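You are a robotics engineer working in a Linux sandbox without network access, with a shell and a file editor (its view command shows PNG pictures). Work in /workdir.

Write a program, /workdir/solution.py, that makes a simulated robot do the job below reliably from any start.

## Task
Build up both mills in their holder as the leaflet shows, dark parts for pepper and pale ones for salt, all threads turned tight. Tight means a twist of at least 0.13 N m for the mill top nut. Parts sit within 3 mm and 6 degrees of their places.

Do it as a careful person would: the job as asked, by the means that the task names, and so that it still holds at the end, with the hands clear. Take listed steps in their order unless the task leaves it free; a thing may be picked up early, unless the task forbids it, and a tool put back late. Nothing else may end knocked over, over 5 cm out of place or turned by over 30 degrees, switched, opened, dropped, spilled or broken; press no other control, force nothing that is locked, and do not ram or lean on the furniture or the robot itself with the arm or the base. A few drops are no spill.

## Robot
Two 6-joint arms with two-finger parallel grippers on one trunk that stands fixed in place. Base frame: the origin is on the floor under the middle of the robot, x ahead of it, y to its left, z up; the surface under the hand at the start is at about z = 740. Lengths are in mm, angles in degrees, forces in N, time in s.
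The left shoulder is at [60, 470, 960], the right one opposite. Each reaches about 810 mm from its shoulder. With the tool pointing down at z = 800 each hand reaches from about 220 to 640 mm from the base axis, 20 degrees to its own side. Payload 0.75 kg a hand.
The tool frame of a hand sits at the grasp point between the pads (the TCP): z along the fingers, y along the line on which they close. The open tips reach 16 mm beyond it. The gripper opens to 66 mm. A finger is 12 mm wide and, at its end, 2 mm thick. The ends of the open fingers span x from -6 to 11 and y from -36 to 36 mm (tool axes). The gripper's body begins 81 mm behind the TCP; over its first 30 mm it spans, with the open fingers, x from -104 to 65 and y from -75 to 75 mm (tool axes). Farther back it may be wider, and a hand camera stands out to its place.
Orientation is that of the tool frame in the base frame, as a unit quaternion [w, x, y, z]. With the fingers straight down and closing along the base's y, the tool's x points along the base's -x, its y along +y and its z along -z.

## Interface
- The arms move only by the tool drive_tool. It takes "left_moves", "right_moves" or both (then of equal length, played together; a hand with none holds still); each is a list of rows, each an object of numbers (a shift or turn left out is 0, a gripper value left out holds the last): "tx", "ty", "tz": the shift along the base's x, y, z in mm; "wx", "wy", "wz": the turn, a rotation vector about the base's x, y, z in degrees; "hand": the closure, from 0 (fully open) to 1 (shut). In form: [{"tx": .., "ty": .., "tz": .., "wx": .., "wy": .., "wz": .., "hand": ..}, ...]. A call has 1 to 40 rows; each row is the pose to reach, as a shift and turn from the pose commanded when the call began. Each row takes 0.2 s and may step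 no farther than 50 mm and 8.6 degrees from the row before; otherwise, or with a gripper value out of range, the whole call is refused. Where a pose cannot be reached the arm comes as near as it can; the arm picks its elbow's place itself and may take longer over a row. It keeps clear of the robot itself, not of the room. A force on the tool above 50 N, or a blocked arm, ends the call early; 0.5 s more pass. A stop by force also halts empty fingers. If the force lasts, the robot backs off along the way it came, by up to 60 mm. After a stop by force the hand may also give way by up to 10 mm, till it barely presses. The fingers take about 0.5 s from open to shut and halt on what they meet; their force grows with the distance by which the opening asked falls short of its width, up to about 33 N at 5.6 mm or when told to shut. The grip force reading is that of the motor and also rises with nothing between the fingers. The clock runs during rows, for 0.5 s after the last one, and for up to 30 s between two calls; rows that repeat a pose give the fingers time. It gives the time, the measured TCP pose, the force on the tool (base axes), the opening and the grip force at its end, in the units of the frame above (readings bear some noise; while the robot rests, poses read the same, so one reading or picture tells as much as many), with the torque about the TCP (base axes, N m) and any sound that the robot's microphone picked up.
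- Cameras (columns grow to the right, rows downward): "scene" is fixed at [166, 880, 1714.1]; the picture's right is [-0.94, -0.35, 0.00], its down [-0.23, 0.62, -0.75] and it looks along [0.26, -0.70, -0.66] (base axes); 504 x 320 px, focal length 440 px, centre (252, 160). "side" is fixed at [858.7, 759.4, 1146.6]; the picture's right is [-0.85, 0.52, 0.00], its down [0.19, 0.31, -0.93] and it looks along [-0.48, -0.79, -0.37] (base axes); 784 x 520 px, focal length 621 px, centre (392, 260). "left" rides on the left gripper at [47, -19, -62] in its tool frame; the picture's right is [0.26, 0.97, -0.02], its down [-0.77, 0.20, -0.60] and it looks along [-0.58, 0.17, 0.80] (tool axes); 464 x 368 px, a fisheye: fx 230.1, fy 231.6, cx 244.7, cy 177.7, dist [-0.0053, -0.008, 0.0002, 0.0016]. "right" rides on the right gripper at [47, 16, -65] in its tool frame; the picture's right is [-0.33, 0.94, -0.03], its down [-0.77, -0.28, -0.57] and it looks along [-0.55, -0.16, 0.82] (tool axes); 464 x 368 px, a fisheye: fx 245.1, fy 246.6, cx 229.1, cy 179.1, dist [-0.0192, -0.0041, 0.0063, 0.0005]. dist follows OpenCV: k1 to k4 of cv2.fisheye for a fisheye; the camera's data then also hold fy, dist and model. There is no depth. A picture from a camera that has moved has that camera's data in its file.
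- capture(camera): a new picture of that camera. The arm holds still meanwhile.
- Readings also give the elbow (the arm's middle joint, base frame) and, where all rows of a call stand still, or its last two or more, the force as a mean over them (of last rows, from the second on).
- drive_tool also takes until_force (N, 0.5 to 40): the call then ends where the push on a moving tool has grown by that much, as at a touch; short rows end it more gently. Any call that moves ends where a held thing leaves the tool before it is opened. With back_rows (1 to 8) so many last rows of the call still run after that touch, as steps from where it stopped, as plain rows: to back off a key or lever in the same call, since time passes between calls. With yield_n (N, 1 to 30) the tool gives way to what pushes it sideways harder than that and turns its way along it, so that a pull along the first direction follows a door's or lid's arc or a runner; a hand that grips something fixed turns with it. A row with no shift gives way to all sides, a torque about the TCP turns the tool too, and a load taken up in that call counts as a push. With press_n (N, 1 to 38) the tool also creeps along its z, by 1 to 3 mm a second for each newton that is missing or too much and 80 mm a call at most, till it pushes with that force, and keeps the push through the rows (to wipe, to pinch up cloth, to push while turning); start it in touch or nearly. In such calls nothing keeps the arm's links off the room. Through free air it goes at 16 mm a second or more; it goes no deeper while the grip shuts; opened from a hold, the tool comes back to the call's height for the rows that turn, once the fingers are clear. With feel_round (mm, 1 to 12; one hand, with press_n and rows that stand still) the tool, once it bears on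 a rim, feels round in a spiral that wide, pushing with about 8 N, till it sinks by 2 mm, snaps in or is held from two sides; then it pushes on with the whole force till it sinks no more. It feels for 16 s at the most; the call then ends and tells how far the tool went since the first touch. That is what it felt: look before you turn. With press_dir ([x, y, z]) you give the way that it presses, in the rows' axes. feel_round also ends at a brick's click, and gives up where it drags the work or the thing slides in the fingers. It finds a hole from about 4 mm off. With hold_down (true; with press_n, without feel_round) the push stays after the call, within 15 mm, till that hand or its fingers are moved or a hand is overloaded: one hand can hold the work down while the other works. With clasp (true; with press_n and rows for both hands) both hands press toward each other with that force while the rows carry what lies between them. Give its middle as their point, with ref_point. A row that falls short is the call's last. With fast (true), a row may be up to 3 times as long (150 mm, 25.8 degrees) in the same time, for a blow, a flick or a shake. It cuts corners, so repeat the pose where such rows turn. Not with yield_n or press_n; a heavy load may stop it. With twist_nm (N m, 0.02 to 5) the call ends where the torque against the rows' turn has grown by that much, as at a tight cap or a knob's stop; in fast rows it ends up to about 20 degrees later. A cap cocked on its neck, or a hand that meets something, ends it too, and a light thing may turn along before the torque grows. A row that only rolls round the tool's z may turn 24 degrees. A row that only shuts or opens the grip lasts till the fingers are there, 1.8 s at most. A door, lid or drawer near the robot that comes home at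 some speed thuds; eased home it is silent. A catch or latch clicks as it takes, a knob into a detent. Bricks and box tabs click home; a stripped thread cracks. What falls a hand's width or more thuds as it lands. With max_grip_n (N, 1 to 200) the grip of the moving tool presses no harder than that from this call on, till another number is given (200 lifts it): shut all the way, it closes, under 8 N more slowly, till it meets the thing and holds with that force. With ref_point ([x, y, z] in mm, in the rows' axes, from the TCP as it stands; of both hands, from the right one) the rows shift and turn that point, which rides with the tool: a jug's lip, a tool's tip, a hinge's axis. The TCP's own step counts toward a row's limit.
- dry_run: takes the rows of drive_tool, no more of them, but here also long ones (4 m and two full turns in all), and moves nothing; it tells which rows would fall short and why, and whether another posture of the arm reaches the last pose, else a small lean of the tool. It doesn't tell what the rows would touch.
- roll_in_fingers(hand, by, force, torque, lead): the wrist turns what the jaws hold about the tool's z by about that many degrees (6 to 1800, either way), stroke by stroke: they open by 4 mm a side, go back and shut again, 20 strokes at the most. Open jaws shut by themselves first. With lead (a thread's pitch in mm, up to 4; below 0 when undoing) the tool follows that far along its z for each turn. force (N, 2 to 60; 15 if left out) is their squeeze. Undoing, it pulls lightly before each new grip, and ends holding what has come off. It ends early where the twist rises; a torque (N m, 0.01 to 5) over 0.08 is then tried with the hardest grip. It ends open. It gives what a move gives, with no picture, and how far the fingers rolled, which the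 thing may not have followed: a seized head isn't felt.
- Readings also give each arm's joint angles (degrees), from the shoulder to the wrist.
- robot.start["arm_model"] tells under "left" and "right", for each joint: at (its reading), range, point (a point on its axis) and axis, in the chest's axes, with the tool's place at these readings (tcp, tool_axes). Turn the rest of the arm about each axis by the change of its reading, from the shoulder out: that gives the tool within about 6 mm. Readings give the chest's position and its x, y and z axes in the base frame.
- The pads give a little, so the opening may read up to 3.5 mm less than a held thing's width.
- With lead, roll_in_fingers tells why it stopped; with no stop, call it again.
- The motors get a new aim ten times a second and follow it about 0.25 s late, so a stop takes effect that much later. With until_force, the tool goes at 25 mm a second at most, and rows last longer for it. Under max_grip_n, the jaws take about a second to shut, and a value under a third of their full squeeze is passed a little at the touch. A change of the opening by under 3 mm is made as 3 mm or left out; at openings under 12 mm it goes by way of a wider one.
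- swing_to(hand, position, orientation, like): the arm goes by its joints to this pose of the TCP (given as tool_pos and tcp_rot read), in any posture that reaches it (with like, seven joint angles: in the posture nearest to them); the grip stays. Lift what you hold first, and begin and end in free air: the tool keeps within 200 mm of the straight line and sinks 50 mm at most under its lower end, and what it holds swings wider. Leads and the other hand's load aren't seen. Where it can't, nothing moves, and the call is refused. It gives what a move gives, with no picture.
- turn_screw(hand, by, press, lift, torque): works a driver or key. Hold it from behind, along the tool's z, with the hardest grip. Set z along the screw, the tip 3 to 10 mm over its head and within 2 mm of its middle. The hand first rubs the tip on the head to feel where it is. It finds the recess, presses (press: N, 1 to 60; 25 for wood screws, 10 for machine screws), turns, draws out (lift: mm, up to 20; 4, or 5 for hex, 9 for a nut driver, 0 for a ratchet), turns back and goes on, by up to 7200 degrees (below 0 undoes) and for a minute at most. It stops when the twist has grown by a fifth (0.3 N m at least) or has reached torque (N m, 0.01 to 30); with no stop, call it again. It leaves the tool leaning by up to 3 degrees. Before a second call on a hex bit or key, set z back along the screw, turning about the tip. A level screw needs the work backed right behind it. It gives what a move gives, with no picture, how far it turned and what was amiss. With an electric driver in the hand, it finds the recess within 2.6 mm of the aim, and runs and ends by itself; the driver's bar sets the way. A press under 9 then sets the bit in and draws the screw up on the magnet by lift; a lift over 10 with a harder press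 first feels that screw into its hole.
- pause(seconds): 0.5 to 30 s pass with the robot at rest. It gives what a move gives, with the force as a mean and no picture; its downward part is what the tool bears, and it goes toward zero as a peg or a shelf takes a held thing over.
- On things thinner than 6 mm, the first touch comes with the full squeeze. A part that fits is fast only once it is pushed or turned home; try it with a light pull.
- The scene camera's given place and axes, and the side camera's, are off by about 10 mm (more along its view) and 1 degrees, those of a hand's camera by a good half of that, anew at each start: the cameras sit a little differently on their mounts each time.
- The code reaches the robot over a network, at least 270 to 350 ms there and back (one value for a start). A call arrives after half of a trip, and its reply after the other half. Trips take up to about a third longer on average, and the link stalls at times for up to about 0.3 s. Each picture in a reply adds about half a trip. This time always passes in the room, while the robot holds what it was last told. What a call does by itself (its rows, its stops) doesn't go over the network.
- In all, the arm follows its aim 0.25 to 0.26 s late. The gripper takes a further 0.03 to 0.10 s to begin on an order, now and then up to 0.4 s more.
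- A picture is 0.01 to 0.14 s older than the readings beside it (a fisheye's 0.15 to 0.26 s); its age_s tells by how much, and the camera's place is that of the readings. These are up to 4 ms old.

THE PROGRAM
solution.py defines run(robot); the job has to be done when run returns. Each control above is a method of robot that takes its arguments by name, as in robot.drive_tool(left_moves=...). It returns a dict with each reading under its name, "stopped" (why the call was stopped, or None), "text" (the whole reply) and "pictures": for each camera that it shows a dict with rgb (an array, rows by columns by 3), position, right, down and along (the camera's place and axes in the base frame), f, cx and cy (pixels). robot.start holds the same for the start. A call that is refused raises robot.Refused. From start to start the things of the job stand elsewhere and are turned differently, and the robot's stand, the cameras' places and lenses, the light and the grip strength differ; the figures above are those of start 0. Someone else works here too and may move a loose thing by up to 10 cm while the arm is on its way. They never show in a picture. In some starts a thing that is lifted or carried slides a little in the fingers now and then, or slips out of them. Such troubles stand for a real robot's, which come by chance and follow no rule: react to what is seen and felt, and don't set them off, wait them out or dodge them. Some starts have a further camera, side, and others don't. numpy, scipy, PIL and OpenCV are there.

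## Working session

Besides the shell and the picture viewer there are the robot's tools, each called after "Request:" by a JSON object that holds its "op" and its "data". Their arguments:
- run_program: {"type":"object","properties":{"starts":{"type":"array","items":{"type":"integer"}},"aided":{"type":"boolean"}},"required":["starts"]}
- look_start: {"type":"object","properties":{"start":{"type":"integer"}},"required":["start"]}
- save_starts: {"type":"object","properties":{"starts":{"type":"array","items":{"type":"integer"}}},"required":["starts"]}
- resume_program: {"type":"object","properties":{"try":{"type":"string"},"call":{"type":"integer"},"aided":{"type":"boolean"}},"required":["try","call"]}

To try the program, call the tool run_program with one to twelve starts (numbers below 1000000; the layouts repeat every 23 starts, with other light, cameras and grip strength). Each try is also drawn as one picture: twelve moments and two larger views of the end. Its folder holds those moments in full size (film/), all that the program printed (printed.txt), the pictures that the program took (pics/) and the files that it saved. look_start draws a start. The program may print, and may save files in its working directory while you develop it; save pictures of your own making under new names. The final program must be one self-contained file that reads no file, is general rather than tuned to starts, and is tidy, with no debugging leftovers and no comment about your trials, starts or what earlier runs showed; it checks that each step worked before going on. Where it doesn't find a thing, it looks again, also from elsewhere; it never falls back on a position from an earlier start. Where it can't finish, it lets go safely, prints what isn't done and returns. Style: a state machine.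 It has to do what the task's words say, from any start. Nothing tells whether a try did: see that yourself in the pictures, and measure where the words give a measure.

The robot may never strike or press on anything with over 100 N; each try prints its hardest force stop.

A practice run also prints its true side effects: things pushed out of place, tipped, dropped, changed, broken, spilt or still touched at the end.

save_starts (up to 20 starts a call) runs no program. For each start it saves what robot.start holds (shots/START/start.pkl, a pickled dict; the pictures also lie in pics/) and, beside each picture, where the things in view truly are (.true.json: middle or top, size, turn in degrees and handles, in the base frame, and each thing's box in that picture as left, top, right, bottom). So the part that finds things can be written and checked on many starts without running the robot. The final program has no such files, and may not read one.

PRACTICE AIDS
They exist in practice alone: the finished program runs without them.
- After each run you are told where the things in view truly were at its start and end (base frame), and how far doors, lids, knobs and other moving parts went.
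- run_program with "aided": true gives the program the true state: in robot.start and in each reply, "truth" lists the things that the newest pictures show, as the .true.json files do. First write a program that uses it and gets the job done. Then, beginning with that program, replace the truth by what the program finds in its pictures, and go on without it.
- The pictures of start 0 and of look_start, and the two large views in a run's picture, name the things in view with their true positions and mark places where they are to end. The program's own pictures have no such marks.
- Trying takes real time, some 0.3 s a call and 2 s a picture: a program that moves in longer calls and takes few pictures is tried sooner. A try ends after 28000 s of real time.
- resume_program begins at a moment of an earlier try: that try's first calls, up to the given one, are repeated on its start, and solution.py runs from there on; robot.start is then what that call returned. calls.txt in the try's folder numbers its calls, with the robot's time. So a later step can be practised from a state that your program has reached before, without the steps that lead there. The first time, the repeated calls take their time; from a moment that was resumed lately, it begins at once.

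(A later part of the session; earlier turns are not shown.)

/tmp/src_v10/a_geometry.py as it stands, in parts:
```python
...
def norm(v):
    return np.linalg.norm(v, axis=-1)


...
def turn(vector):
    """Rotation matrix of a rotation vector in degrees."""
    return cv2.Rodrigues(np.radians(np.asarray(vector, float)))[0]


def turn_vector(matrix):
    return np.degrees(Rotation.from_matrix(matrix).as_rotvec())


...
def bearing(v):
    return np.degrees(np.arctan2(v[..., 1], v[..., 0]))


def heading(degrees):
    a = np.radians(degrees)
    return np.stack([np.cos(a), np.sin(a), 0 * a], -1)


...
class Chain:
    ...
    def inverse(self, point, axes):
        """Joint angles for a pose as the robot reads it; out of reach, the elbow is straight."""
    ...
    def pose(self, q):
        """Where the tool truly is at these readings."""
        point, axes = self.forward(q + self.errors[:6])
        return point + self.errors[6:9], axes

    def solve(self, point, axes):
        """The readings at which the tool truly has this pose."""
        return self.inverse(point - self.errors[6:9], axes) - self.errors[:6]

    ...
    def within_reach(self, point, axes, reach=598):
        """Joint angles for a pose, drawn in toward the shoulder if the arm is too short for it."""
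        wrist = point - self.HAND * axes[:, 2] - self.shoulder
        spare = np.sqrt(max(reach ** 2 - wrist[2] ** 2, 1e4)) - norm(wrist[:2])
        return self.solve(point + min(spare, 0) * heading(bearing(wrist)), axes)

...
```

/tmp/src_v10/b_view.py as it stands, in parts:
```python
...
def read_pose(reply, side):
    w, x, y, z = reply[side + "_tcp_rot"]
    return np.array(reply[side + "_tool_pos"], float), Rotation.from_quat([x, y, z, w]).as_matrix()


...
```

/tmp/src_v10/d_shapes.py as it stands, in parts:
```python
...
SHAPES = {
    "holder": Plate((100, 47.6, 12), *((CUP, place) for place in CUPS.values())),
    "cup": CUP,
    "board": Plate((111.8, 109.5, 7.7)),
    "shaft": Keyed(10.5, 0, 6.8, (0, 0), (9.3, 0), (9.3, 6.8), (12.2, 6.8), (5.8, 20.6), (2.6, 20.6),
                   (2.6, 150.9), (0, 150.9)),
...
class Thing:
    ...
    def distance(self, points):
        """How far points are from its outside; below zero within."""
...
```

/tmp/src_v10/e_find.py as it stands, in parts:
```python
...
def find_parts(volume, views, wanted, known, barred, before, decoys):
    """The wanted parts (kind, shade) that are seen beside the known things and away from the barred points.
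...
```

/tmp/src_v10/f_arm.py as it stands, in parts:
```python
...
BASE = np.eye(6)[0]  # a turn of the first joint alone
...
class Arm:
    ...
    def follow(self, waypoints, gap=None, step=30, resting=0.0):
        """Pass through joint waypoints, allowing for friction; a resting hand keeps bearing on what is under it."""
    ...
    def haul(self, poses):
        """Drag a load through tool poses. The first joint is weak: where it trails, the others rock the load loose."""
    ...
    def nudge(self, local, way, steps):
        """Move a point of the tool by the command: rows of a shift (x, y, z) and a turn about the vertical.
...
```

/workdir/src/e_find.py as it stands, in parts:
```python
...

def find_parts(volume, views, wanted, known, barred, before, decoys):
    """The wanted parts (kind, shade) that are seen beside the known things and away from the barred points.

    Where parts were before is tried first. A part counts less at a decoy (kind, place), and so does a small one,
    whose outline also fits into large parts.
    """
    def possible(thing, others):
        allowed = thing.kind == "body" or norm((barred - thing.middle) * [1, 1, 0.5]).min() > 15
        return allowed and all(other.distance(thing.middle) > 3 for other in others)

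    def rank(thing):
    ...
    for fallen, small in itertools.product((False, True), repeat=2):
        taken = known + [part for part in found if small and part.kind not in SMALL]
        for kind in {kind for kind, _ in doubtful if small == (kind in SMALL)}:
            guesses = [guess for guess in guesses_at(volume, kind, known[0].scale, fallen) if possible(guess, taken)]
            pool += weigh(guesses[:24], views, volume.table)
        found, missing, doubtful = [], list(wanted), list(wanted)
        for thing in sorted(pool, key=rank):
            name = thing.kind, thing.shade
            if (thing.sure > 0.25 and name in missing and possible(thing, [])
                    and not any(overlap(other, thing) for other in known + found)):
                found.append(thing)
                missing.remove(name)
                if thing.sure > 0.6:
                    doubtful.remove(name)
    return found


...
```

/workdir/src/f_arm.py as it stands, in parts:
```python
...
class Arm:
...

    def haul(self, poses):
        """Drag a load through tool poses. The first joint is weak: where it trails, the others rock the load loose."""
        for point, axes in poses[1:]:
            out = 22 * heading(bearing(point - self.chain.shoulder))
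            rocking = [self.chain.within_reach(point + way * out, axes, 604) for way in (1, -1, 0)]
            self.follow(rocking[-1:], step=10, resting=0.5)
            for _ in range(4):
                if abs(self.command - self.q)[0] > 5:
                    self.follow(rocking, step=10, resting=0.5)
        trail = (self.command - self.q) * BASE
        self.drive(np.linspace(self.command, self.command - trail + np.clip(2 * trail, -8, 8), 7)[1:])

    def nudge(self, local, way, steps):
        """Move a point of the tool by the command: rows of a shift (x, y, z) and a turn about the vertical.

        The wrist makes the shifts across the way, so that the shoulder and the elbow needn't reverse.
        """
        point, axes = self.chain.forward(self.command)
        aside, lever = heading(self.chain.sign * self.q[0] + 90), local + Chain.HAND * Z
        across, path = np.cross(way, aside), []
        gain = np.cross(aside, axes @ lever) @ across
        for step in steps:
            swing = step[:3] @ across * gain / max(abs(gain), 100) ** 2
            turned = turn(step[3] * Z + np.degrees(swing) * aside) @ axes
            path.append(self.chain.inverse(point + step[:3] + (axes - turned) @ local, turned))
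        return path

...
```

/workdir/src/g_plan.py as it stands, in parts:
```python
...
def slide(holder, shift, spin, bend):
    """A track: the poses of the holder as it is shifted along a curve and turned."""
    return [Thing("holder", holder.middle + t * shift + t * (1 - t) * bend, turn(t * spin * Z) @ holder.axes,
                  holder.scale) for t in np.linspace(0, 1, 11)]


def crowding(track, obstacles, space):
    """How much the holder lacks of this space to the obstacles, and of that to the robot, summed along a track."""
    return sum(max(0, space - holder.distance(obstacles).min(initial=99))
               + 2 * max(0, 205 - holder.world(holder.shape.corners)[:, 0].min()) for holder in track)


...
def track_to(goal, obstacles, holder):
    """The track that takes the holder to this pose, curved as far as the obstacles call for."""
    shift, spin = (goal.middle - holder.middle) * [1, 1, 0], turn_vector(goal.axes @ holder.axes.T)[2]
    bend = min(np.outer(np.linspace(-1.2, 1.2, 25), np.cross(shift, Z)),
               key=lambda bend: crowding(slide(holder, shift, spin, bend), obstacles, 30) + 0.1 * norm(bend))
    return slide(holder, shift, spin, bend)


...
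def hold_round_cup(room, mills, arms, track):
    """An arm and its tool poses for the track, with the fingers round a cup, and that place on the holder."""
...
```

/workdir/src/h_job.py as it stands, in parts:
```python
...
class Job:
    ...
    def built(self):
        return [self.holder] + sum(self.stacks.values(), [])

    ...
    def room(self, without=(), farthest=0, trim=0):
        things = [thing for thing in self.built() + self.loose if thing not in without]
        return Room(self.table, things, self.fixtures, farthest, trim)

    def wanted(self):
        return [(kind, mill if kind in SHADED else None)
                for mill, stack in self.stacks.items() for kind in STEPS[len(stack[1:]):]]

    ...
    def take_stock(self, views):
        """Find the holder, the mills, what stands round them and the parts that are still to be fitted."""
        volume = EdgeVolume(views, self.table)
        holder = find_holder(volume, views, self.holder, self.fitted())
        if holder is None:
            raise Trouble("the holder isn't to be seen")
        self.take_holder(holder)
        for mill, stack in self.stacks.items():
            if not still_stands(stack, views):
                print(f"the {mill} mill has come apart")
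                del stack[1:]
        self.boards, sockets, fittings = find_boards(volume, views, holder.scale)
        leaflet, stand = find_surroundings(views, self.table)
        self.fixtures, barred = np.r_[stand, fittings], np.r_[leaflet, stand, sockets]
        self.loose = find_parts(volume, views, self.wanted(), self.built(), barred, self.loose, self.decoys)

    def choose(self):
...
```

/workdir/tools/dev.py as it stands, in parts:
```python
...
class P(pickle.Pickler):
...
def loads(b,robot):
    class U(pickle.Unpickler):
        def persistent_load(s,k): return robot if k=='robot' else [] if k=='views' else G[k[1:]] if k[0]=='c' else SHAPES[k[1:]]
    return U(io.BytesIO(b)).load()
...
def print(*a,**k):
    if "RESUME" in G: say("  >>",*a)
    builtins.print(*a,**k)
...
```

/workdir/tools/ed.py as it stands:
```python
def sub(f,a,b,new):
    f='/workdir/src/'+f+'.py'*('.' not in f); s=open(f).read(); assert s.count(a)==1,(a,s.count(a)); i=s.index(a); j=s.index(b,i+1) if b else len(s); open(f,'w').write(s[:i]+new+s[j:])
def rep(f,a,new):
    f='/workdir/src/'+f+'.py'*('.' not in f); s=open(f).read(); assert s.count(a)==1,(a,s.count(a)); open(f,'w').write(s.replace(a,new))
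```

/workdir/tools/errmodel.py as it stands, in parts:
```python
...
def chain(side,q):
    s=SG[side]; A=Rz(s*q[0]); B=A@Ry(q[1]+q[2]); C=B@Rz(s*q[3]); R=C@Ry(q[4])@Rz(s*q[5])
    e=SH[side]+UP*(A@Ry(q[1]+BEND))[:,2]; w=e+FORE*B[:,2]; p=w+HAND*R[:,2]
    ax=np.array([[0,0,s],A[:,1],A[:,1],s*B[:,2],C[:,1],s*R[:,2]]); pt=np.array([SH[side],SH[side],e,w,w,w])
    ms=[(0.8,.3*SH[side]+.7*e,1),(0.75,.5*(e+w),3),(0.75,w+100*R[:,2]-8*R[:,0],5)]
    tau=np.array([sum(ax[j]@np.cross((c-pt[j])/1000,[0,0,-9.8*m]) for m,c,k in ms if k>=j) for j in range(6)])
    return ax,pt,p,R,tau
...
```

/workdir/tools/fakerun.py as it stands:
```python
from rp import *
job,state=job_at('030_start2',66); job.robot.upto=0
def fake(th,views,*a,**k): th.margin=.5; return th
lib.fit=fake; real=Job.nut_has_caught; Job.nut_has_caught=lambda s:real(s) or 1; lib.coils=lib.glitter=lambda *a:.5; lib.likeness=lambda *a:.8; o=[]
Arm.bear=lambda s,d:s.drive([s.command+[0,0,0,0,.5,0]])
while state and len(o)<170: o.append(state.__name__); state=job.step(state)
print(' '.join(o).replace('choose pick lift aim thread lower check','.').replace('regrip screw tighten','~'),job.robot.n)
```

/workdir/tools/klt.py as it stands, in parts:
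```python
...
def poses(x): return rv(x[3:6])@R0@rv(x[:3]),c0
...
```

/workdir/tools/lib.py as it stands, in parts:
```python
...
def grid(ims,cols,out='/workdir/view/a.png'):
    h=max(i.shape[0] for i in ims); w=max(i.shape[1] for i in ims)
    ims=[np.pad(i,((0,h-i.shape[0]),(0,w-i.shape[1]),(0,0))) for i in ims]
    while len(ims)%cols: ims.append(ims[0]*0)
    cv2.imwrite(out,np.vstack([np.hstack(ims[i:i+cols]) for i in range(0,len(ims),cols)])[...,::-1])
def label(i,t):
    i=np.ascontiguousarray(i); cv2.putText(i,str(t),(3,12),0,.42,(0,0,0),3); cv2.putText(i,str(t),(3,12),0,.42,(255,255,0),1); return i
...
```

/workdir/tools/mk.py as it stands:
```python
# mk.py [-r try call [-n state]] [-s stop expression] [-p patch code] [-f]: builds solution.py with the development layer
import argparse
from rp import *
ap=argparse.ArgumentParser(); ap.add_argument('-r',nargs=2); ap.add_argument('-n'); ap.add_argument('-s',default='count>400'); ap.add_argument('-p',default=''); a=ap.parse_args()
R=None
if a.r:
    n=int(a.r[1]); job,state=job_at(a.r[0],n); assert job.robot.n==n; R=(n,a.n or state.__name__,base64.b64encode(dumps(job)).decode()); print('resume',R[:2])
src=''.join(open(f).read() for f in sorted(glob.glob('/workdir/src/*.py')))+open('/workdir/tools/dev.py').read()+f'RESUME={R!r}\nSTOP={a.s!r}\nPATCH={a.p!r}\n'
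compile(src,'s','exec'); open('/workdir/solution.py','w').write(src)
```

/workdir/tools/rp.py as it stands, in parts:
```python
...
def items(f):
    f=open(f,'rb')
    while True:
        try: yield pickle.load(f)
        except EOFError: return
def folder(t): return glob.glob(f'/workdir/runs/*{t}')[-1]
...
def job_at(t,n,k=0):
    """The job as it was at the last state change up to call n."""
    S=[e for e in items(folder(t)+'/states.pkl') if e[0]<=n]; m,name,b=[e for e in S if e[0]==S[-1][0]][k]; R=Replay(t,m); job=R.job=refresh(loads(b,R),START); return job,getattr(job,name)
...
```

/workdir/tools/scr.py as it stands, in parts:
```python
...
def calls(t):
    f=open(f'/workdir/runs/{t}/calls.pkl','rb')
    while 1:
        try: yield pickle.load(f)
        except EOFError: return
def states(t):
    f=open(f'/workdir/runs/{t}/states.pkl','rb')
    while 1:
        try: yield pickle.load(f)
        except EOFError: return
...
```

View /workdir/view/a.png

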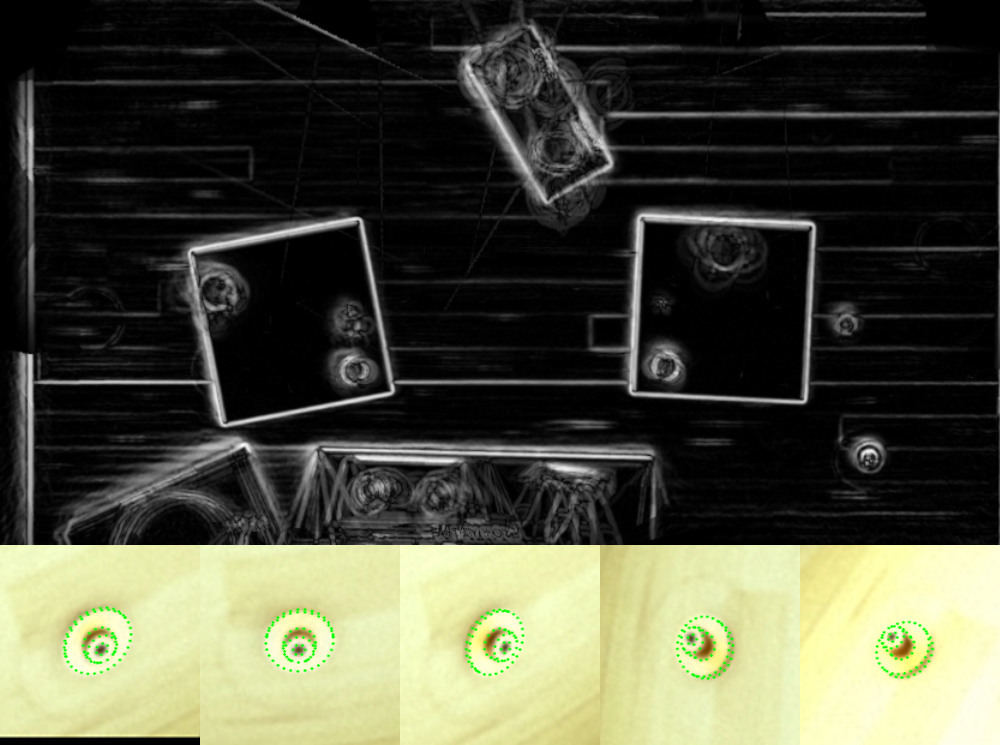

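```bash
cd /workdir/tools; python3 - <<'E'
from ed import *
rep('e_find','''def find_parts(volume, views, wanted, known, barred, before, decoys):
    """The wanted parts (kind, shade) that are seen beside the known things and away from the barred points.
''','''def find_parts(volume, views, wanted, known, barred, before, decoys, least):
    """The wanted parts (kind, shade), so sure at least, that are seen away from the known things and barred points.
''')
rep('e_find','thing.sure > 0.25 and','thing.sure > least and')
rep('h_job','''        self.loose = find_parts(volume, views, self.wanted(), self.built(), barred, self.loose, self.decoys)
''','''        least = 0.25 if self.checks or self.visits["recover"] < 2 else 0.12
        self.loose = find_parts(volume, views, self.wanted(), self.built(), barred, self.loose, self.decoys, least)
''')
E
grep -ln find_parts *.py; cd ..; f=runs/052_start31/dev.txt; n=$(grep -n "aim: the shaft isn't" $f | cut -d: -f1); sed -n "$((n-48)),$((n+12))p" $f | grep -v "likeness\|study\|measure_held" | cut -c1-190; for s in 8 27 105; do f=runs/052_start$s/dev.txt; n=$(grep -n "doesn't show" $f | cut -d: -f1); echo == $s; sed -n "$((n-7)),$((n+12))p" $f | grep -v "recover\|start \|survey"| cut -c1-170; done
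```

```text
t_find.py
665 1292s pick 7 right salt body salt [ 338.4 -241.3  769. ] pitch -36 h 86 
   fit 671 pick body [ 337.3 -243.4  769.8] moved [-1.2 -2.   0.7] tilt 91.1 m 0.32 true-fit [1.7 4.4 0.2] tilt 90
   adv 676 True (9.6 -18.3 16.4) (3.9 -11.5 8.1) (2.2 -5.9 3.7) (0.8 -1.8 1.6) (-0.2 -0.9 0.2)
677 1316s lift 7
679 1318s aim 7 gap 48.5
   fit 684 measure_mill cup [308.7  48.3 770.1] moved [ 0.9 -0.6  4. ] tilt 0.0 m 0.23 
   fit 684 measure_rod shaft [309.1  49.4 839.4] moved [0.  0.5 0. ] tilt 0.1 m 0.01 true-fit [-2.1  1.6 -3.4] tilt 0 dyaw 1
  >> aim: the shaft isn't where it was
684 1343s recover 7
684 1343s lift 7
686 1346s put_aside 7 gap 48.5
   adv 694 False (0.6 1.4 5.6) (0.2 1.0 1.7) (0.6 1.0 1.3) (3.0 2.0 1.1)
696 1363s start 7
701 1368s survey 7
763 1460s choose 7
   loose bodys(340,-224):1.35 headp(427,127):1.35 guide(381,-322)L23:1.10 guide(494,144):1.09 heads(492,-306):1.08 nut(539,345):1.53 nut(541,-457):0.74 holder 0.25
== 8
   fit 608 measure_mill cup [268.1  34.5 770.4] moved [-0.4  0.1 -0. ] tilt 0.0 m 0.53 
   adv 611 True (-0.1 -0.7 19.8) (0.0 -0.8 19.2) (-0.0 -0.5 16.8)
   feel 620 (-1.6 1.3 15.1) (-1.6 1.2 13.4) (-1.2 1.9 13.1) (0.6 1.0 12.7) (0.3 0.2 12.2) (-0.1 -2.1 5.8) (0.5 -0.6 3.4) (0.8 -0.3 0.7) (0.9 0.1 -1.4)
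622 1209s check 7
   fit 627 measure_mill body [266.8  34.5 817. ] moved [-1.3 -0.  -4.1] tilt 0.0 m 0.21 true-fit [-0.8  2.5  0. ] tilt 0
   fit 627 check body [266.3  33.4 821.1] moved [-1.8 -1.1  0.1] tilt 2.1 m 0.05 true-fit [-0.3  3.6 -4.1] tilt 0
   fit 627 check body [266.6  35.2 817.2] moved [-1.5  0.7 -7.9] tilt 2.3 m 0.23 true-fit [-0.6  1.8 -0.2] tilt 0
  >> check: the body doesn't show on its mill
693 1324s check 7
   fit 698 measure_mill body [267.8  36.6 819.2] moved [-0.4  2.   2.6] tilt 0.0 m 0.31 true-fit [-1.8  0.4 -2.2] tilt 0
   fit 698 check body [267.7  36.6 819.3] moved [-0.1  0.1  0.1] tilt 0.3 m 0.33 true-fit [-1.7  0.4 -2.3] tilt 0
   fit 698 check body [267.7  36.7 819.3] moved [-0.1  0.1 -3.9] tilt 0.4 m 0.33 true-fit [-1.7  0.3 -2.3] tilt 0
698 1346s choose 8
698 1347s pick 8 right pepper guide None [ 382.  -322.3  758. ] pitch 20 h 11 
   fit 705 pick guide [ 382.1 -322.9  759.8] moved [ 0.1 -0.5  1.8] tilt 22.0 m 0.45 true-fit [-0.1  3.9 -0.8] tilt 24
   likeness 1.46 tilt 22
   adv 710 True (2.5 3.3 26.4) (-2.0 1.7 13.0) (-0.6 0.5 6.7) (0.4 0.2 3.5) (0.5 0.3 0.5)
== 27
559 1069s lower 8
   adv 561 True (-1.5 2.7 24.8) (-0.3 0.5 11.3)
   feel 566 (0.4 -0.5 8.4) (0.2 0.4 4.6) (0.6 -0.2 2.9) (0.5 0.1 1.3) (1.4 -0.7 1.3)
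568 1095s check 8
   fit 572 measure_mill body [287.4 -76.2 808.9] moved [1.3 0.3 0.2] tilt 0.6 m 0.36 true-fit [ 3.6 -1.8  2.1] tilt 0
   fit 572 check guide [287.6 -75.9 861.5] moved [-0.2  0.6  0.5] tilt 1.6 m 0.16 true-fit [ 4.4 -2.1  1.5] tilt 0
   fit 572 check guide [286.9 -74.6 863.6] moved [-0.9  2.  -1.4] tilt 3.6 m 0.24 true-fit [ 5.1 -3.4 -0.6] tilt 0
  >> check: the guide doesn't show on its mill
638 1182s check 8
   fit 643 measure_mill body [287.9 -76.5 812.9] moved [-0.2 -0.3  3.2] tilt 0.6 m 0.27 true-fit [ 3.1 -1.5 -1.9] tilt 0
   fit 643 check guide [288.3 -77.1 865.4] moved [ 0.  -0.3  0.5] tilt 0.8 m 0.24 true-fit [ 3.7 -0.9 -2.4] tilt 0
   fit 643 check guide [287.3 -78.2 869.1] moved [-1.  -1.4  0.2] tilt 2.6 m 0.27 true-fit [ 4.7  0.2 -6.1] tilt 0
643 1193s choose 9
643 1193s pick 9 right pepper guide None [ 429.4 -326.7  754.5] pitch 30 h 11 
   fit 648 pick guide [ 428.6 -328.   756.2] moved [-0.8 -1.3  1.7] tilt 2.7 m 0.42 true-fit [ 2.4  0.  -0.2] tilt 0
   likeness 1.38 tilt 3
   adv 653 True (-1.2 -9.8 22.5) (2.1 -5.7 12.2) (-1.3 -3.6 5.2) (-0.9 -1.9 2.4) (1.1 -0.4 0.3)
== 105
1113 2623s tighten 12
  >> salt nut: tight, the wrist read 0.24 N m
   twists 15 16 18 23 15 21 24 22 21 23 20 gap 38.1
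1128 2731s check 12
   fit 1132 measure_mill head [250.3 -23.5 883.9] moved [-3.4  5.8  0.2] tilt 0.6 m 0.21 true-fit [-0.3  0.5 -0.9] tilt 0
   fit 1132 check nut [252.2 -28.7 910.2] moved [-1.7  0.7 -0.3] tilt 0.3 m 0.01 true-fit [-2.2  5.7 -0.2] tilt 0
   fit 1132 check nut [250.8 -25.5 908.8] moved [-3.1  3.8 -5.6] tilt 2.6 m 0.39 true-fit [-0.8  2.5  1.2] tilt 0
  >> check: the nut doesn't show on its mill
1198 2850s check 12
   fit 1203 measure_mill head [251.3 -25.  885.5] moved [-0.7  1.9  0.1] tilt 0.6 m 0.24 true-fit [-1.3  2.  -2.5] tilt 0
   fit 1203 check nut [251.3 -25.4 912.1] moved [-0.2 -0.3 -0.2] tilt 0.8 m 0.37 true-fit [-1.3  2.4 -2.1] tilt 0
   fit 1203 check nut [251.1 -25.  911.8] moved [-0.4  0.1 -4.5] tilt 2.4 m 0.38 true-fit [-1.1  2.  -1.8] tilt 0
   fit 1203 measure_holder holder [304.9 -32.1 741.6] moved [32.5 43.8 -1.1] tilt 0.0 m 0.33 true-fit [ 0.1  2.1 14.4] tilt 0 dyaw 0
1203 2869s choose 13
1203 2869s pick 13 right pepper nut None [ 467.6 -273.9  748.5] pitch 0 h 10 
   fit 1208 pick nut [ 467.7 -273.8  749.1] moved [0.1 0.1 0.7] tilt 3.6 m 0.35 true-fit [1.3 4.8 0.9] tilt 0
   likeness 1.33 tilt 4
```

```bash
cd /workdir; grep -n "least" src/*.py | cut -c1-150; tools/py <<'E'
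d=folder('052_start31'); S=[(e[0],e[1]) for e in items(d+'/states.pkl')]; last=None
for n,name,kw,r in items(d+'/calls.pkl'):
    for t in r.get('truth') or []:
        if 'board' in t['name'] and t['centre'][1]<0:
            c=tuple(t['centre'][:2])
            if last is None or norm(np.subtract(c,last[0]))>1.5: print(last and last[1],n,c,t['yaw'],[s for s in S if s[0]<=n][-4:])
            last=(c,n)
E
grep -n "put_back" -A12 runs/052_start31/dev.txt | cut -c1-200 | head -50
```

```text
src/a_geometry.py:128:        """Whether the arm can pass through this posture, with its wrist bent by so many degrees at least."""
src/e_find.py:227:def find_parts(volume, views, wanted, known, barred, before, decoys, least):
src/e_find.py:228:    """The wanted parts (kind, shade), so sure at least, that are seen away from the known things and barred points.
src/e_find.py:250:            if (thing.sure > least and name in missing and possible(thing, [])
src/h_job.py:184:        least = 0.25 if self.checks or self.visits["recover"] < 2 else 0.12
src/h_job.py:185:        self.loose = find_parts(volume, views, self.wanted(), self.built(), barred, self.loose, self.decoys, least)
None 0 (506.0, -301.0) -101.0 [(0, 'start')]
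1775 1776 (516.0, -316.0) -104.0 [(1741, 'tighten'), (1750, 'check'), (1755, 'choose'), (1755, 'put_back')]
1776 1777 (524.0, -329.0) -107.0 [(1741, 'tighten'), (1750, 'check'), (1755, 'choose'), (1755, 'put_back')]
1640:1755 5033s put_back 14
1641-   fit 1760 measure_holder holder [318.5  -6.9 746. ] moved [ 0.1 -2.7  1.4] tilt 0.0 m 0.29 true-fit [-1.5  4.9 13. ] tilt 0 dyaw 1
1642-   adv 1768 True (8.6 30.6 23.2) (3.5 21.9 15.9) (3.3 16.5 12.4) (0.6 10.6 7.5) (1.6 6.1 5.2) (0.2 3.4 2.3) (1.3 1.7 1.1) (1.5 1.5 1.0)
1643-   fit 1788 measure_holder holder [515.1 -78.9 745.2] moved [50.9  3.4 -0.8] tilt 0.0 m 0.31 true-fit [-1.1  3.9 13.8] tilt 0 dyaw 0
1644:1788 5296s put_back 14
1645-   fit 1793 measure_holder holder [519.  -77.2 743.7] moved [ 3.9  1.7 -1.5] tilt 0.0 m 0.17 true-fit [-5.   2.2 15.3] tilt 0 dyaw 1
1646-   adv 1801 True (-29.4 -5.0 23.4) (-22.5 -3.4 16.5) (-16.7 -2.6 11.3) (-10.1 -2.0 7.6) (-6.1 -0.8 4.6) (-3.5 -0.1 2.5) (-1.9 -0.7 0.8) (0.6 0.5 0.0)
1647-   fit 1821 measure_holder holder [540.8 -55.6 743.9] moved [-63.4  -2.2   0.2] tilt 0.0 m 0.37 true-fit [-1.8  3.6 15.1] tilt 0 dyaw 1
1648:1821 5506s put_back 14
1649-1821 5506s finish 14
1650-  >> pepper mill: built up and tight
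1651-  >> salt mill: built up and tight
```

```bash
cd /workdir; sed -n 176,260p src/g_plan.py; cat > tools/t_drag.py <<'E'
from rp import *
ims=[]
for d in sorted(sum([glob.glob('/workdir/runs/'+g) for g in sys.argv[1:]],[])):
    if not os.path.exists(d+'/states.pkl'): continue
    S=list(items(d+'/states.pkl')); P=[(a,b) for a,b in zip(S,S[1:]) if a[1]=='put_back' and b[0]>a[0]+10]
    if not P: continue
    C={c[0]:{k:v for k,v in c[3].items() if k!='pictures'} for c in items(d+'/calls.pkl') if c[0]>=P[0][0][0]}
    im=np.full((270,330,3),255,np.uint8); px=lambda p:(int(165-p[1]*.5),int(420-p[0]*.5)-60); B=[]
    for k,(a,b) in enumerate(P):
        job=loads(b[2],None); s=job.arm.side; col=[(255,0,0),(0,150,0),(0,0,255),(200,0,200)][k%4]
        for n in range(a[0]+1,b[0]):
            for t in C[n].get('truth') or []:
                if 'holder' in t['name'] or 'board' in t['name']:
                    w=np.array([[-1,-1],[1,-1],[1,1],[-1,1]])*((110,110) if 'board' in t['name'] else abs(SHAPES['holder'].corners[:,:2]).max(0))*job.holder.scale
                    if 'board' in t['name']: B.append(t['centre'][:2])
                    cv2.polylines(im,[np.array([px(p) for p in w@turn(t['yaw']*Z)[:2,:2].T+t['centre'][:2]])],True,col if 'holder' in t['name'] else (0,0,0),1)
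            if 54<C[n].get(s+'_finger_gap',0)<64: cv2.circle(im,px(C[n][s+'_tool_pos']),3,col,-1)
    B=np.array(B); mv=max(norm(np.ptp(B[m],axis=0)) for m in(B[:,1]>0,B[:,1]<0) if m.any())
    ims.append(label(im,f'{d[14:]} board {mv:.0f}'))
grid(ims,4)
E
cd tools; rm -f ../view/a.png; python3 t_drag.py '052*' '048*' '04[0-2]*'
```

```text
def tow_tracks(obstacles, arms, holder, nuts, random):
    """Tracks that take the holder clear of all else to where both arms work with ease, the best first."""
    obstacles = obstacles[(holder.distance(obstacles) > 6) & (abs(obstacles[:, 1] - holder.middle[1]) < 330)]
    tracks = []
    for _ in range(300):
        shift = np.r_[[random.uniform(250, 330), random.normal(0, 30)] - holder.middle[:2], 0]
        bend, spin = random.normal(0, [50, 70, 0]), random.uniform(-15, 15)
        track = slide(holder, shift, spin, bend)
        reach = max(535, reach_needed(track[-1], [arm.chain for arm in arms], nuts))
        tracks.append((reach + 0.2 * abs(spin) + 0.02 * norm(bend) + crowding(track, obstacles, 14), track))
    return [track for _, track in sorted(tracks, key=lambda entry: entry[0])[:5]]


def track_to(goal, obstacles, holder):
    """The track that takes the holder to this pose, curved as far as the obstacles call for."""
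    shift, spin = (goal.middle - holder.middle) * [1, 1, 0], turn_vector(goal.axes @ holder.axes.T)[2]
    bend = min(np.outer(np.linspace(-1.2, 1.2, 25), np.cross(shift, Z)),
               key=lambda bend: crowding(slide(holder, shift, spin, bend), obstacles, 30) + 0.1 * norm(bend))
    return slide(holder, shift, spin, bend)


def riding(room, arm, track, point, axes, gap):
    """(merit, arm, poses) of a tool that starts with this pose and goes along with the holder as far as it can."""
    merit, poses = 0, []
    for holder in track:
        pose = holder.world(track[0].local(point)), holder.axes @ track[0].axes.T @ axes
        ease = room.ease(arm.chain, [pose], gap)
        if ease < 0.3:
            break
        merit, poses = merit + ease, poses + [pose]
    return merit, arm, poses


def best_ride(rides):
    merit, *ride = max((ride for ride in rides if len(ride[2]) > 1), key=lambda ride: ride[0], default=[0])
    if not merit:
        raise Trouble("no way to slide the holder")
    return ride


def hold_in_cup(room, arms, tracks):
    """An arm and its tool poses for one of the tracks, with the fingertips in an empty cup."""
    rides = []
    for number, track in enumerate(tracks):
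        for pitch, askance, arm, cup in itertools.product(range(0, 37, 6), (0, -30, 30), arms, CUPS.values()):
            axes = attitude(bearing(track[0].world(cup) - arm.chain.shoulder) + askance, pitch)
            merit, *ride = riding(room, arm, track, track[0].world(cup) - axes @ TIPS, axes, TOWING_GAP)
            rides.append((merit * (1 - pitch / 300 - abs(askance) / 1000 - number / 50), *ride))
    return best_ride(rides)


def hold_round_cup(room, mills, arms, track):
    """An arm and its tool poses for the track, with the fingers round a cup, and that place on the holder."""
    rides = []
    for arm, azimuth, pitch, cup in itertools.product(arms, range(-150, 151, 10), (54, 57), CUPS.values()):
        axes = attitude(azimuth, pitch)
        point = track[0].world(cup + 3 * Z) - axes @ CUP_PINCH
        if mills.ease(arm.chain, [(point - back * axes[:, 2], axes) for back in (12, 50)], 76) > 0.3:
            merit, *ride = riding(room, arm, track, point, axes, 66)
            rides.append((merit * norm(track[-1].world(cup) - track[0].world(cup)), *ride, cup + 3 * Z))
    return best_ride(rides)
```

View /workdir/view/a.png

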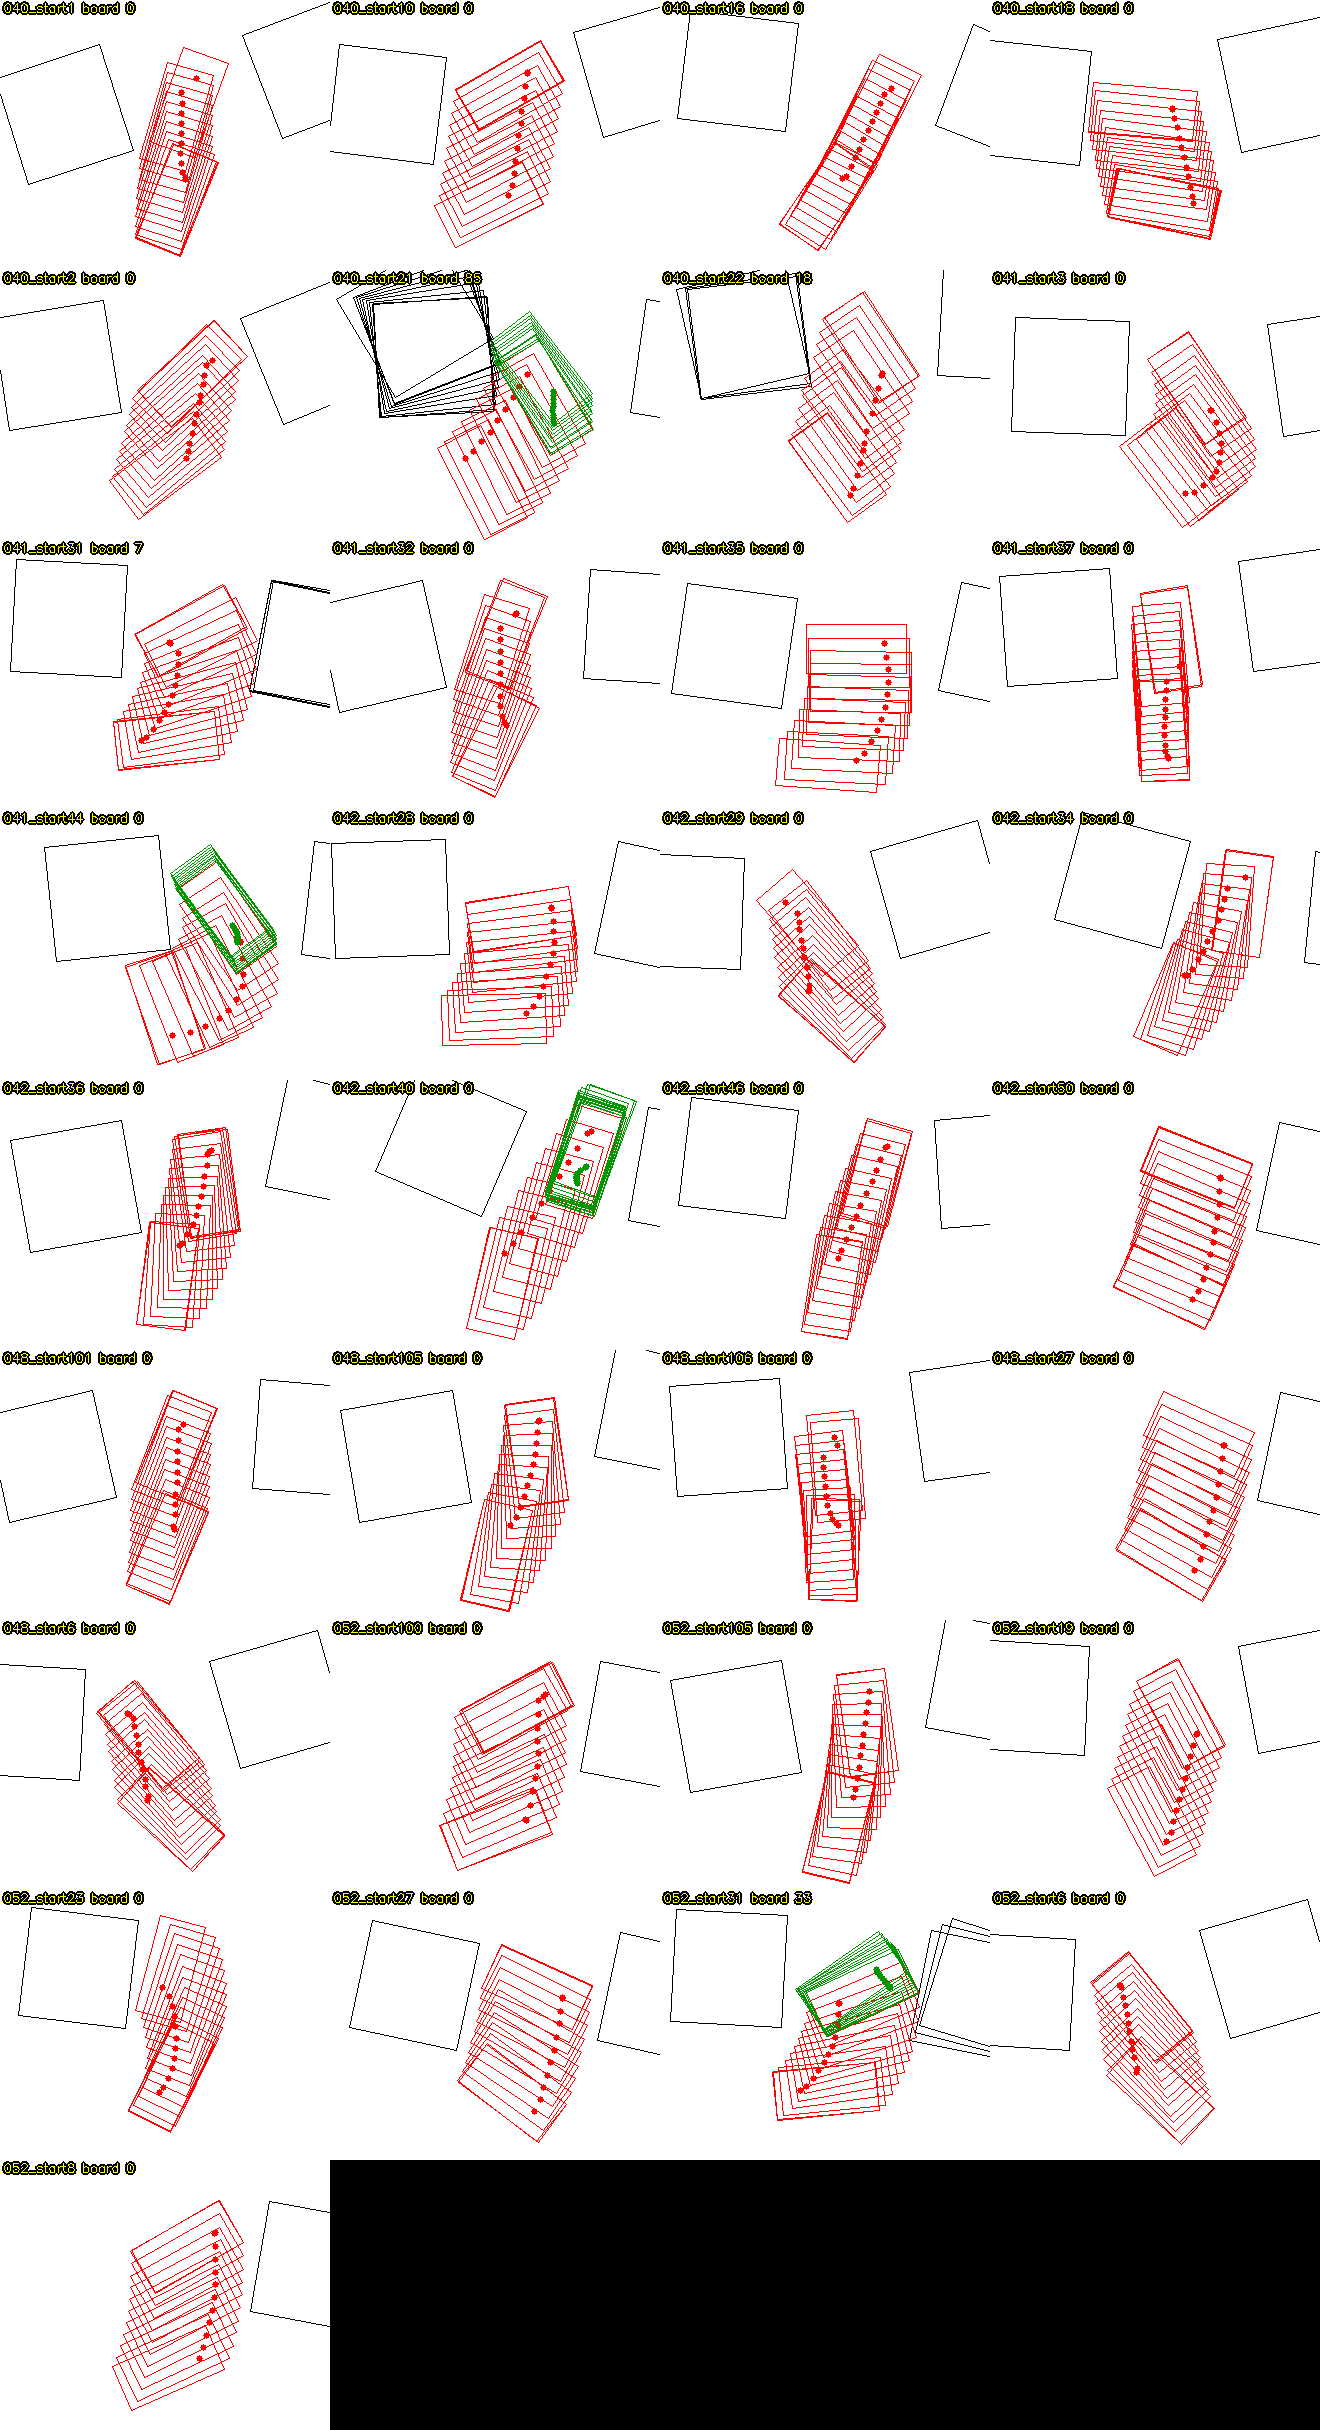

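```bash
cd /workdir; tools/py <<'E'
for t,n in(('052_start31',1755),('052_start100',1740)):
    job,_=job_at(t,n,-1); b=job.boards.reshape(2,-1,3).mean(1); F=job.fixtures; F=F[F[:,2]>job.table+200]
    print(t,b,F.min(0),F.max(0),len(F))
bad=0;tot=0
for d in sorted(glob.glob('/workdir/runs/052*')+glob.glob('/workdir/runs/048*')+glob.glob('/workdir/runs/042*')):
    S=list(items(d+'/states.pkl')); B=[]
    for a,b in zip(S,S[1:]):
        if a[1]=='survey':
            j=loads(b[2],None)
            if j.boards is not None: B.append((b[0],np.array(sorted(j.boards.reshape(-1,529,3).mean(1)[:,:2].tolist(),key=lambda p:p[1]))))
    o=[(n,x.round().tolist()) for n,x in B if x.shape!=B[0][1].shape or abs(x-B[0][1]).max()>12]
    if o: print(d[14:],len(B),B[0][1].round().tolist(),o)
E
```

```text
052_start31 [[ 564.2  188.8  747.3]
 [ 505.4 -303.2  746.6]] [ 628.  -660.   963.3] [ 820.  -420.   963.3] 115
052_start100 [[ 505.5 -303.9  747. ]
 [ 563.7  187.8  746.8]] [ 628.  -660.   963.8] [ 820.  -372.   963.8] 118
```

```bash
cd /workdir; tools/py <<'E'
for t,n in(('052_start31',1755),):
    job,st=job_at(t,n,-1); print(st.__name__,job.holder.middle,bearing(job.holder.axes[:,0]),job.origin.middle,bearing(job.origin.axes[:,0]),[(p.kind,p.middle) for p in job.loose])
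    goal,holder=job.origin,job.holder; room=job.room(job.built(),600); O=np.r_[job.boards,room.points]
    shift, spin = (goal.middle - holder.middle) * [1, 1, 0], turn_vector(goal.axes @ holder.axes.T)[2]
    for b in np.linspace(-.8,.8,9):
        tr=slide(holder,shift,spin,b*np.cross(shift,Z)); print(round(b,1),round(crowding(tr,O,30)),[round(h.distance(O).min()) for h in tr])
    tr=track_to(goal,O,holder); arm,poses,pinch=hold_round_cup(room,job.room((),600),job.arms,tr); print(arm.side,len(poses))
    for h,(p,A) in zip(tr,poses): print(h.middle[:2],round(bearing(h.axes[:,0])),p,round(bearing(A[:,2])),arm.chain.solve(p,A))
    for i in range(1768,1783):
        r=job.robot.C[i][3]; h=[x for x in r.get('truth') or [] if 'holder' in x['name']]; p,A=read_pose(r,arm.side); q=arm.chain.inverse(p,A); p,A=arm.chain.pose(q)
        print(i,p,round(bearing(A[:,2])),q,r[arm.side+'_finger_gap'],h and (h[0]['centre'],h[0]['yaw']))
E
```

```text
put_back [318.4  -4.2 744.7] 94.91823506400489 [552.3 -50.1 743.9] 119.20555350809342 []
-0.8 227 [82, 61, 37, 13, -3, -3, -3, -3, -3, -3, 16]
-0.6 220 [82, 63, 39, 17, -3, -3, -3, -3, -3, 0, 16]
-0.4 209 [82, 64, 42, 21, 1, -3, -3, -3, -3, 4, 16]
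-0.2 191 [82, 65, 45, 25, 6, -3, -3, -3, 2, 8, 16]
0.0 153 [82, 67, 48, 29, 11, 1, 4, 6, 9, 12, 16]
0.2 105 [82, 66, 50, 33, 17, 12, 14, 15, 16, 16, 16]
0.4 95 [82, 62, 49, 36, 24, 10, 11, 14, 19, 20, 16]
0.6 143 [82, 58, 42, 27, 13, 0, 3, 4, 12, 23, 16]
0.8 186 [82, 55, 35, 18, 3, -2, -2, -2, 4, 18, 16]
left 11
[318.4  -4.2] 95 [309.2  53.5 775.7] -100 [  41.5   39.   111.8  100.3   46.3 -143.5]
[340.5 -15.1] 97 [328.9  42.2 775.7] -98 [  41.4   40.5  107.7   99.8   44.8 -140.1]
[363.  -24.6] 100 [348.9  32.1 775.7] -95 [  41.1   42.1  103.7   99.    43.3 -136.7]
[385.7 -32.7] 102 [369.2  23.4 775.7] -93 [  40.7   43.8   99.6   97.9   41.9 -133.2]
[408.6 -39.4] 105 [389.8  15.9 775.7] -90 [  40.2   45.5   95.5   96.6   40.5 -129.5]
[431.9 -44.7] 107 [410.7   9.8 775.7] -88 [  39.6   47.3   91.3   95.    39.2 -125.7]
[455.4 -48.6] 109 [432.    5.  775.7] -85 [  39.    49.2   87.1   93.    37.9 -121.6]
[479.2 -51. ] 112 [453.5   1.5 775.7] -83 [  38.2   51.1   82.7   90.7   36.7 -117.3]
[503.3 -52.1] 114 [475.4  -0.8 775.7] -81 [  37.4   53.1   78.2   87.9   35.7 -112.7]
[527.7 -51.8] 117 [497.6  -1.7 775.7] -78 [  36.5   55.2   73.5   84.6   34.8 -107.6]
[552.3 -50.1] 119 [520.2  -1.2 775.7] -76 [  35.6   57.5   68.5   80.9   34.  -102.2]
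1768 [310.7  52.4 778.1] -100 [  41.6   38.6  111.7  100.2   45.9 -143.1] 65.9 ([317.0, -2.0, 759.0], 96.0)
1769 [310.1  51.7 777.8] -100 [  41.7   38.7  111.5  100.    46.  -142.6] 61.7 ([318.0, -3.0, 759.0], 95.0)
1770 [318.6  39.9 777.6] -100 [  42.1   40.2  108.1   98.7   45.6 -139.9] 61.7 ([327.0, -14.0, 759.0], 96.0)
1771 [334.5  25.3 777.7] -98 [  42.5   41.9  103.9   98.4   44.1 -136.5] 61.7 ([345.0, -28.0, 759.0], 98.0)
1772 [350.5  13.6 777.6] -96 [  42.6   43.6   99.8   97.1   42.8 -132.8] 61.7 ([363.0, -39.0, 759.0], 100.0)
1773 [366.7   2.9 777.3] -94 [  42.5   45.4   95.7   96.1   41.7 -129.5] 61.7 ([381.0, -49.0, 759.0], 102.0)
1774 [383.9  -6.6 777.3] -92 [  42.4   47.1   91.7   94.7   40.2 -125.8] 61.7 ([401.0, -58.0, 759.0], 104.0)
1775 [399.  -14.  777.2] -90 [  42.2   48.7   87.8   92.2   39.  -121.7] 61.7 ([417.0, -64.0, 759.0], 105.0)
1776 [418.6 -21.8 777.1] -88 [  41.8   50.7   83.3   90.5   37.7 -117.6] 61.7 ([439.0, -71.0, 759.0], 108.0)
1777 [442.4 -26.7 777.2] -85 [  41.    53.    78.3   88.    36.5 -112.9] 61.7 ([466.0, -75.0, 759.0], 111.0)
1778 [464.9 -28.9 777.1] -83 [  40.    55.2   73.3   84.2   35.9 -107.5] 61.7 ([490.0, -76.0, 759.0], 113.0)
1779 [486.5 -29.9 776.9] -80 [  39.1   57.4   68.6   81.1   35.  -102.5] 61.7 ([514.0, -76.0, 759.0], 115.0)
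1780 [486.8 -30.2 776.4] -81 [  39.1   57.5   68.4   80.9   35.1 -102.6] 61.7 ([514.0, -76.0, 759.0], 115.0)
1781 [487.  -29.1 777.3] -81 [  39.    57.3   68.4   79.9   35.3 -101.6] 61.7 ([514.0, -75.0, 759.0], 115.0)
1782 [487.3 -30.2 778.7] -80 [  39.1   57.3   68.4   80.7   35.1 -102.4] 65.9 ([514.0, -75.0, 759.0], 115.0)
```

```bash
cd /workdir/tools; python3 - <<'E'
from ed import *
sub('f_arm','''    def haul(self, poses):''','''    def nudge(''','''    def haul(self, poses):
        """Drag a load through tool poses.

        The first joint is weak, so it is ordered ahead; where it still trails, the others rock the load loose.
        """
        for point, axes in poses[1:] + poses[-1:]:
            out = 22 * heading(bearing(point - self.chain.shoulder))
            *rocking, q = (self.chain.within_reach(point + way * out, axes, 604) for way in (1, -1, 0))
            self.follow([q + np.clip(0.85 * (self.command - self.q), -3.5, 3.5) * BASE], step=10, resting=0.5)
            for _ in range(4):
                if abs(q - self.q)[0] > 4.5:
                    self.follow(rocking + [q], step=10, resting=0.5)

''')
E
python3 mk.py -s 'count>320 or job.visits["recover"]>6'; timeout 900 python3 fakerun.py 2>&1 | tail -1 | cut -c1-300; cd ..; rm -rf /tmp/src_v11; cp -r src /tmp/src_v11
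```

```text
choose tow choose pick lift aim lower check choose pick lift aim lower check . . . . . . . . . . choose pick study pick lift aim thread regrip screw check regrip tighten check choose fetch recover start survey choose fetch recover start survey choose rearrange pick study pick lift put_aside start su
```

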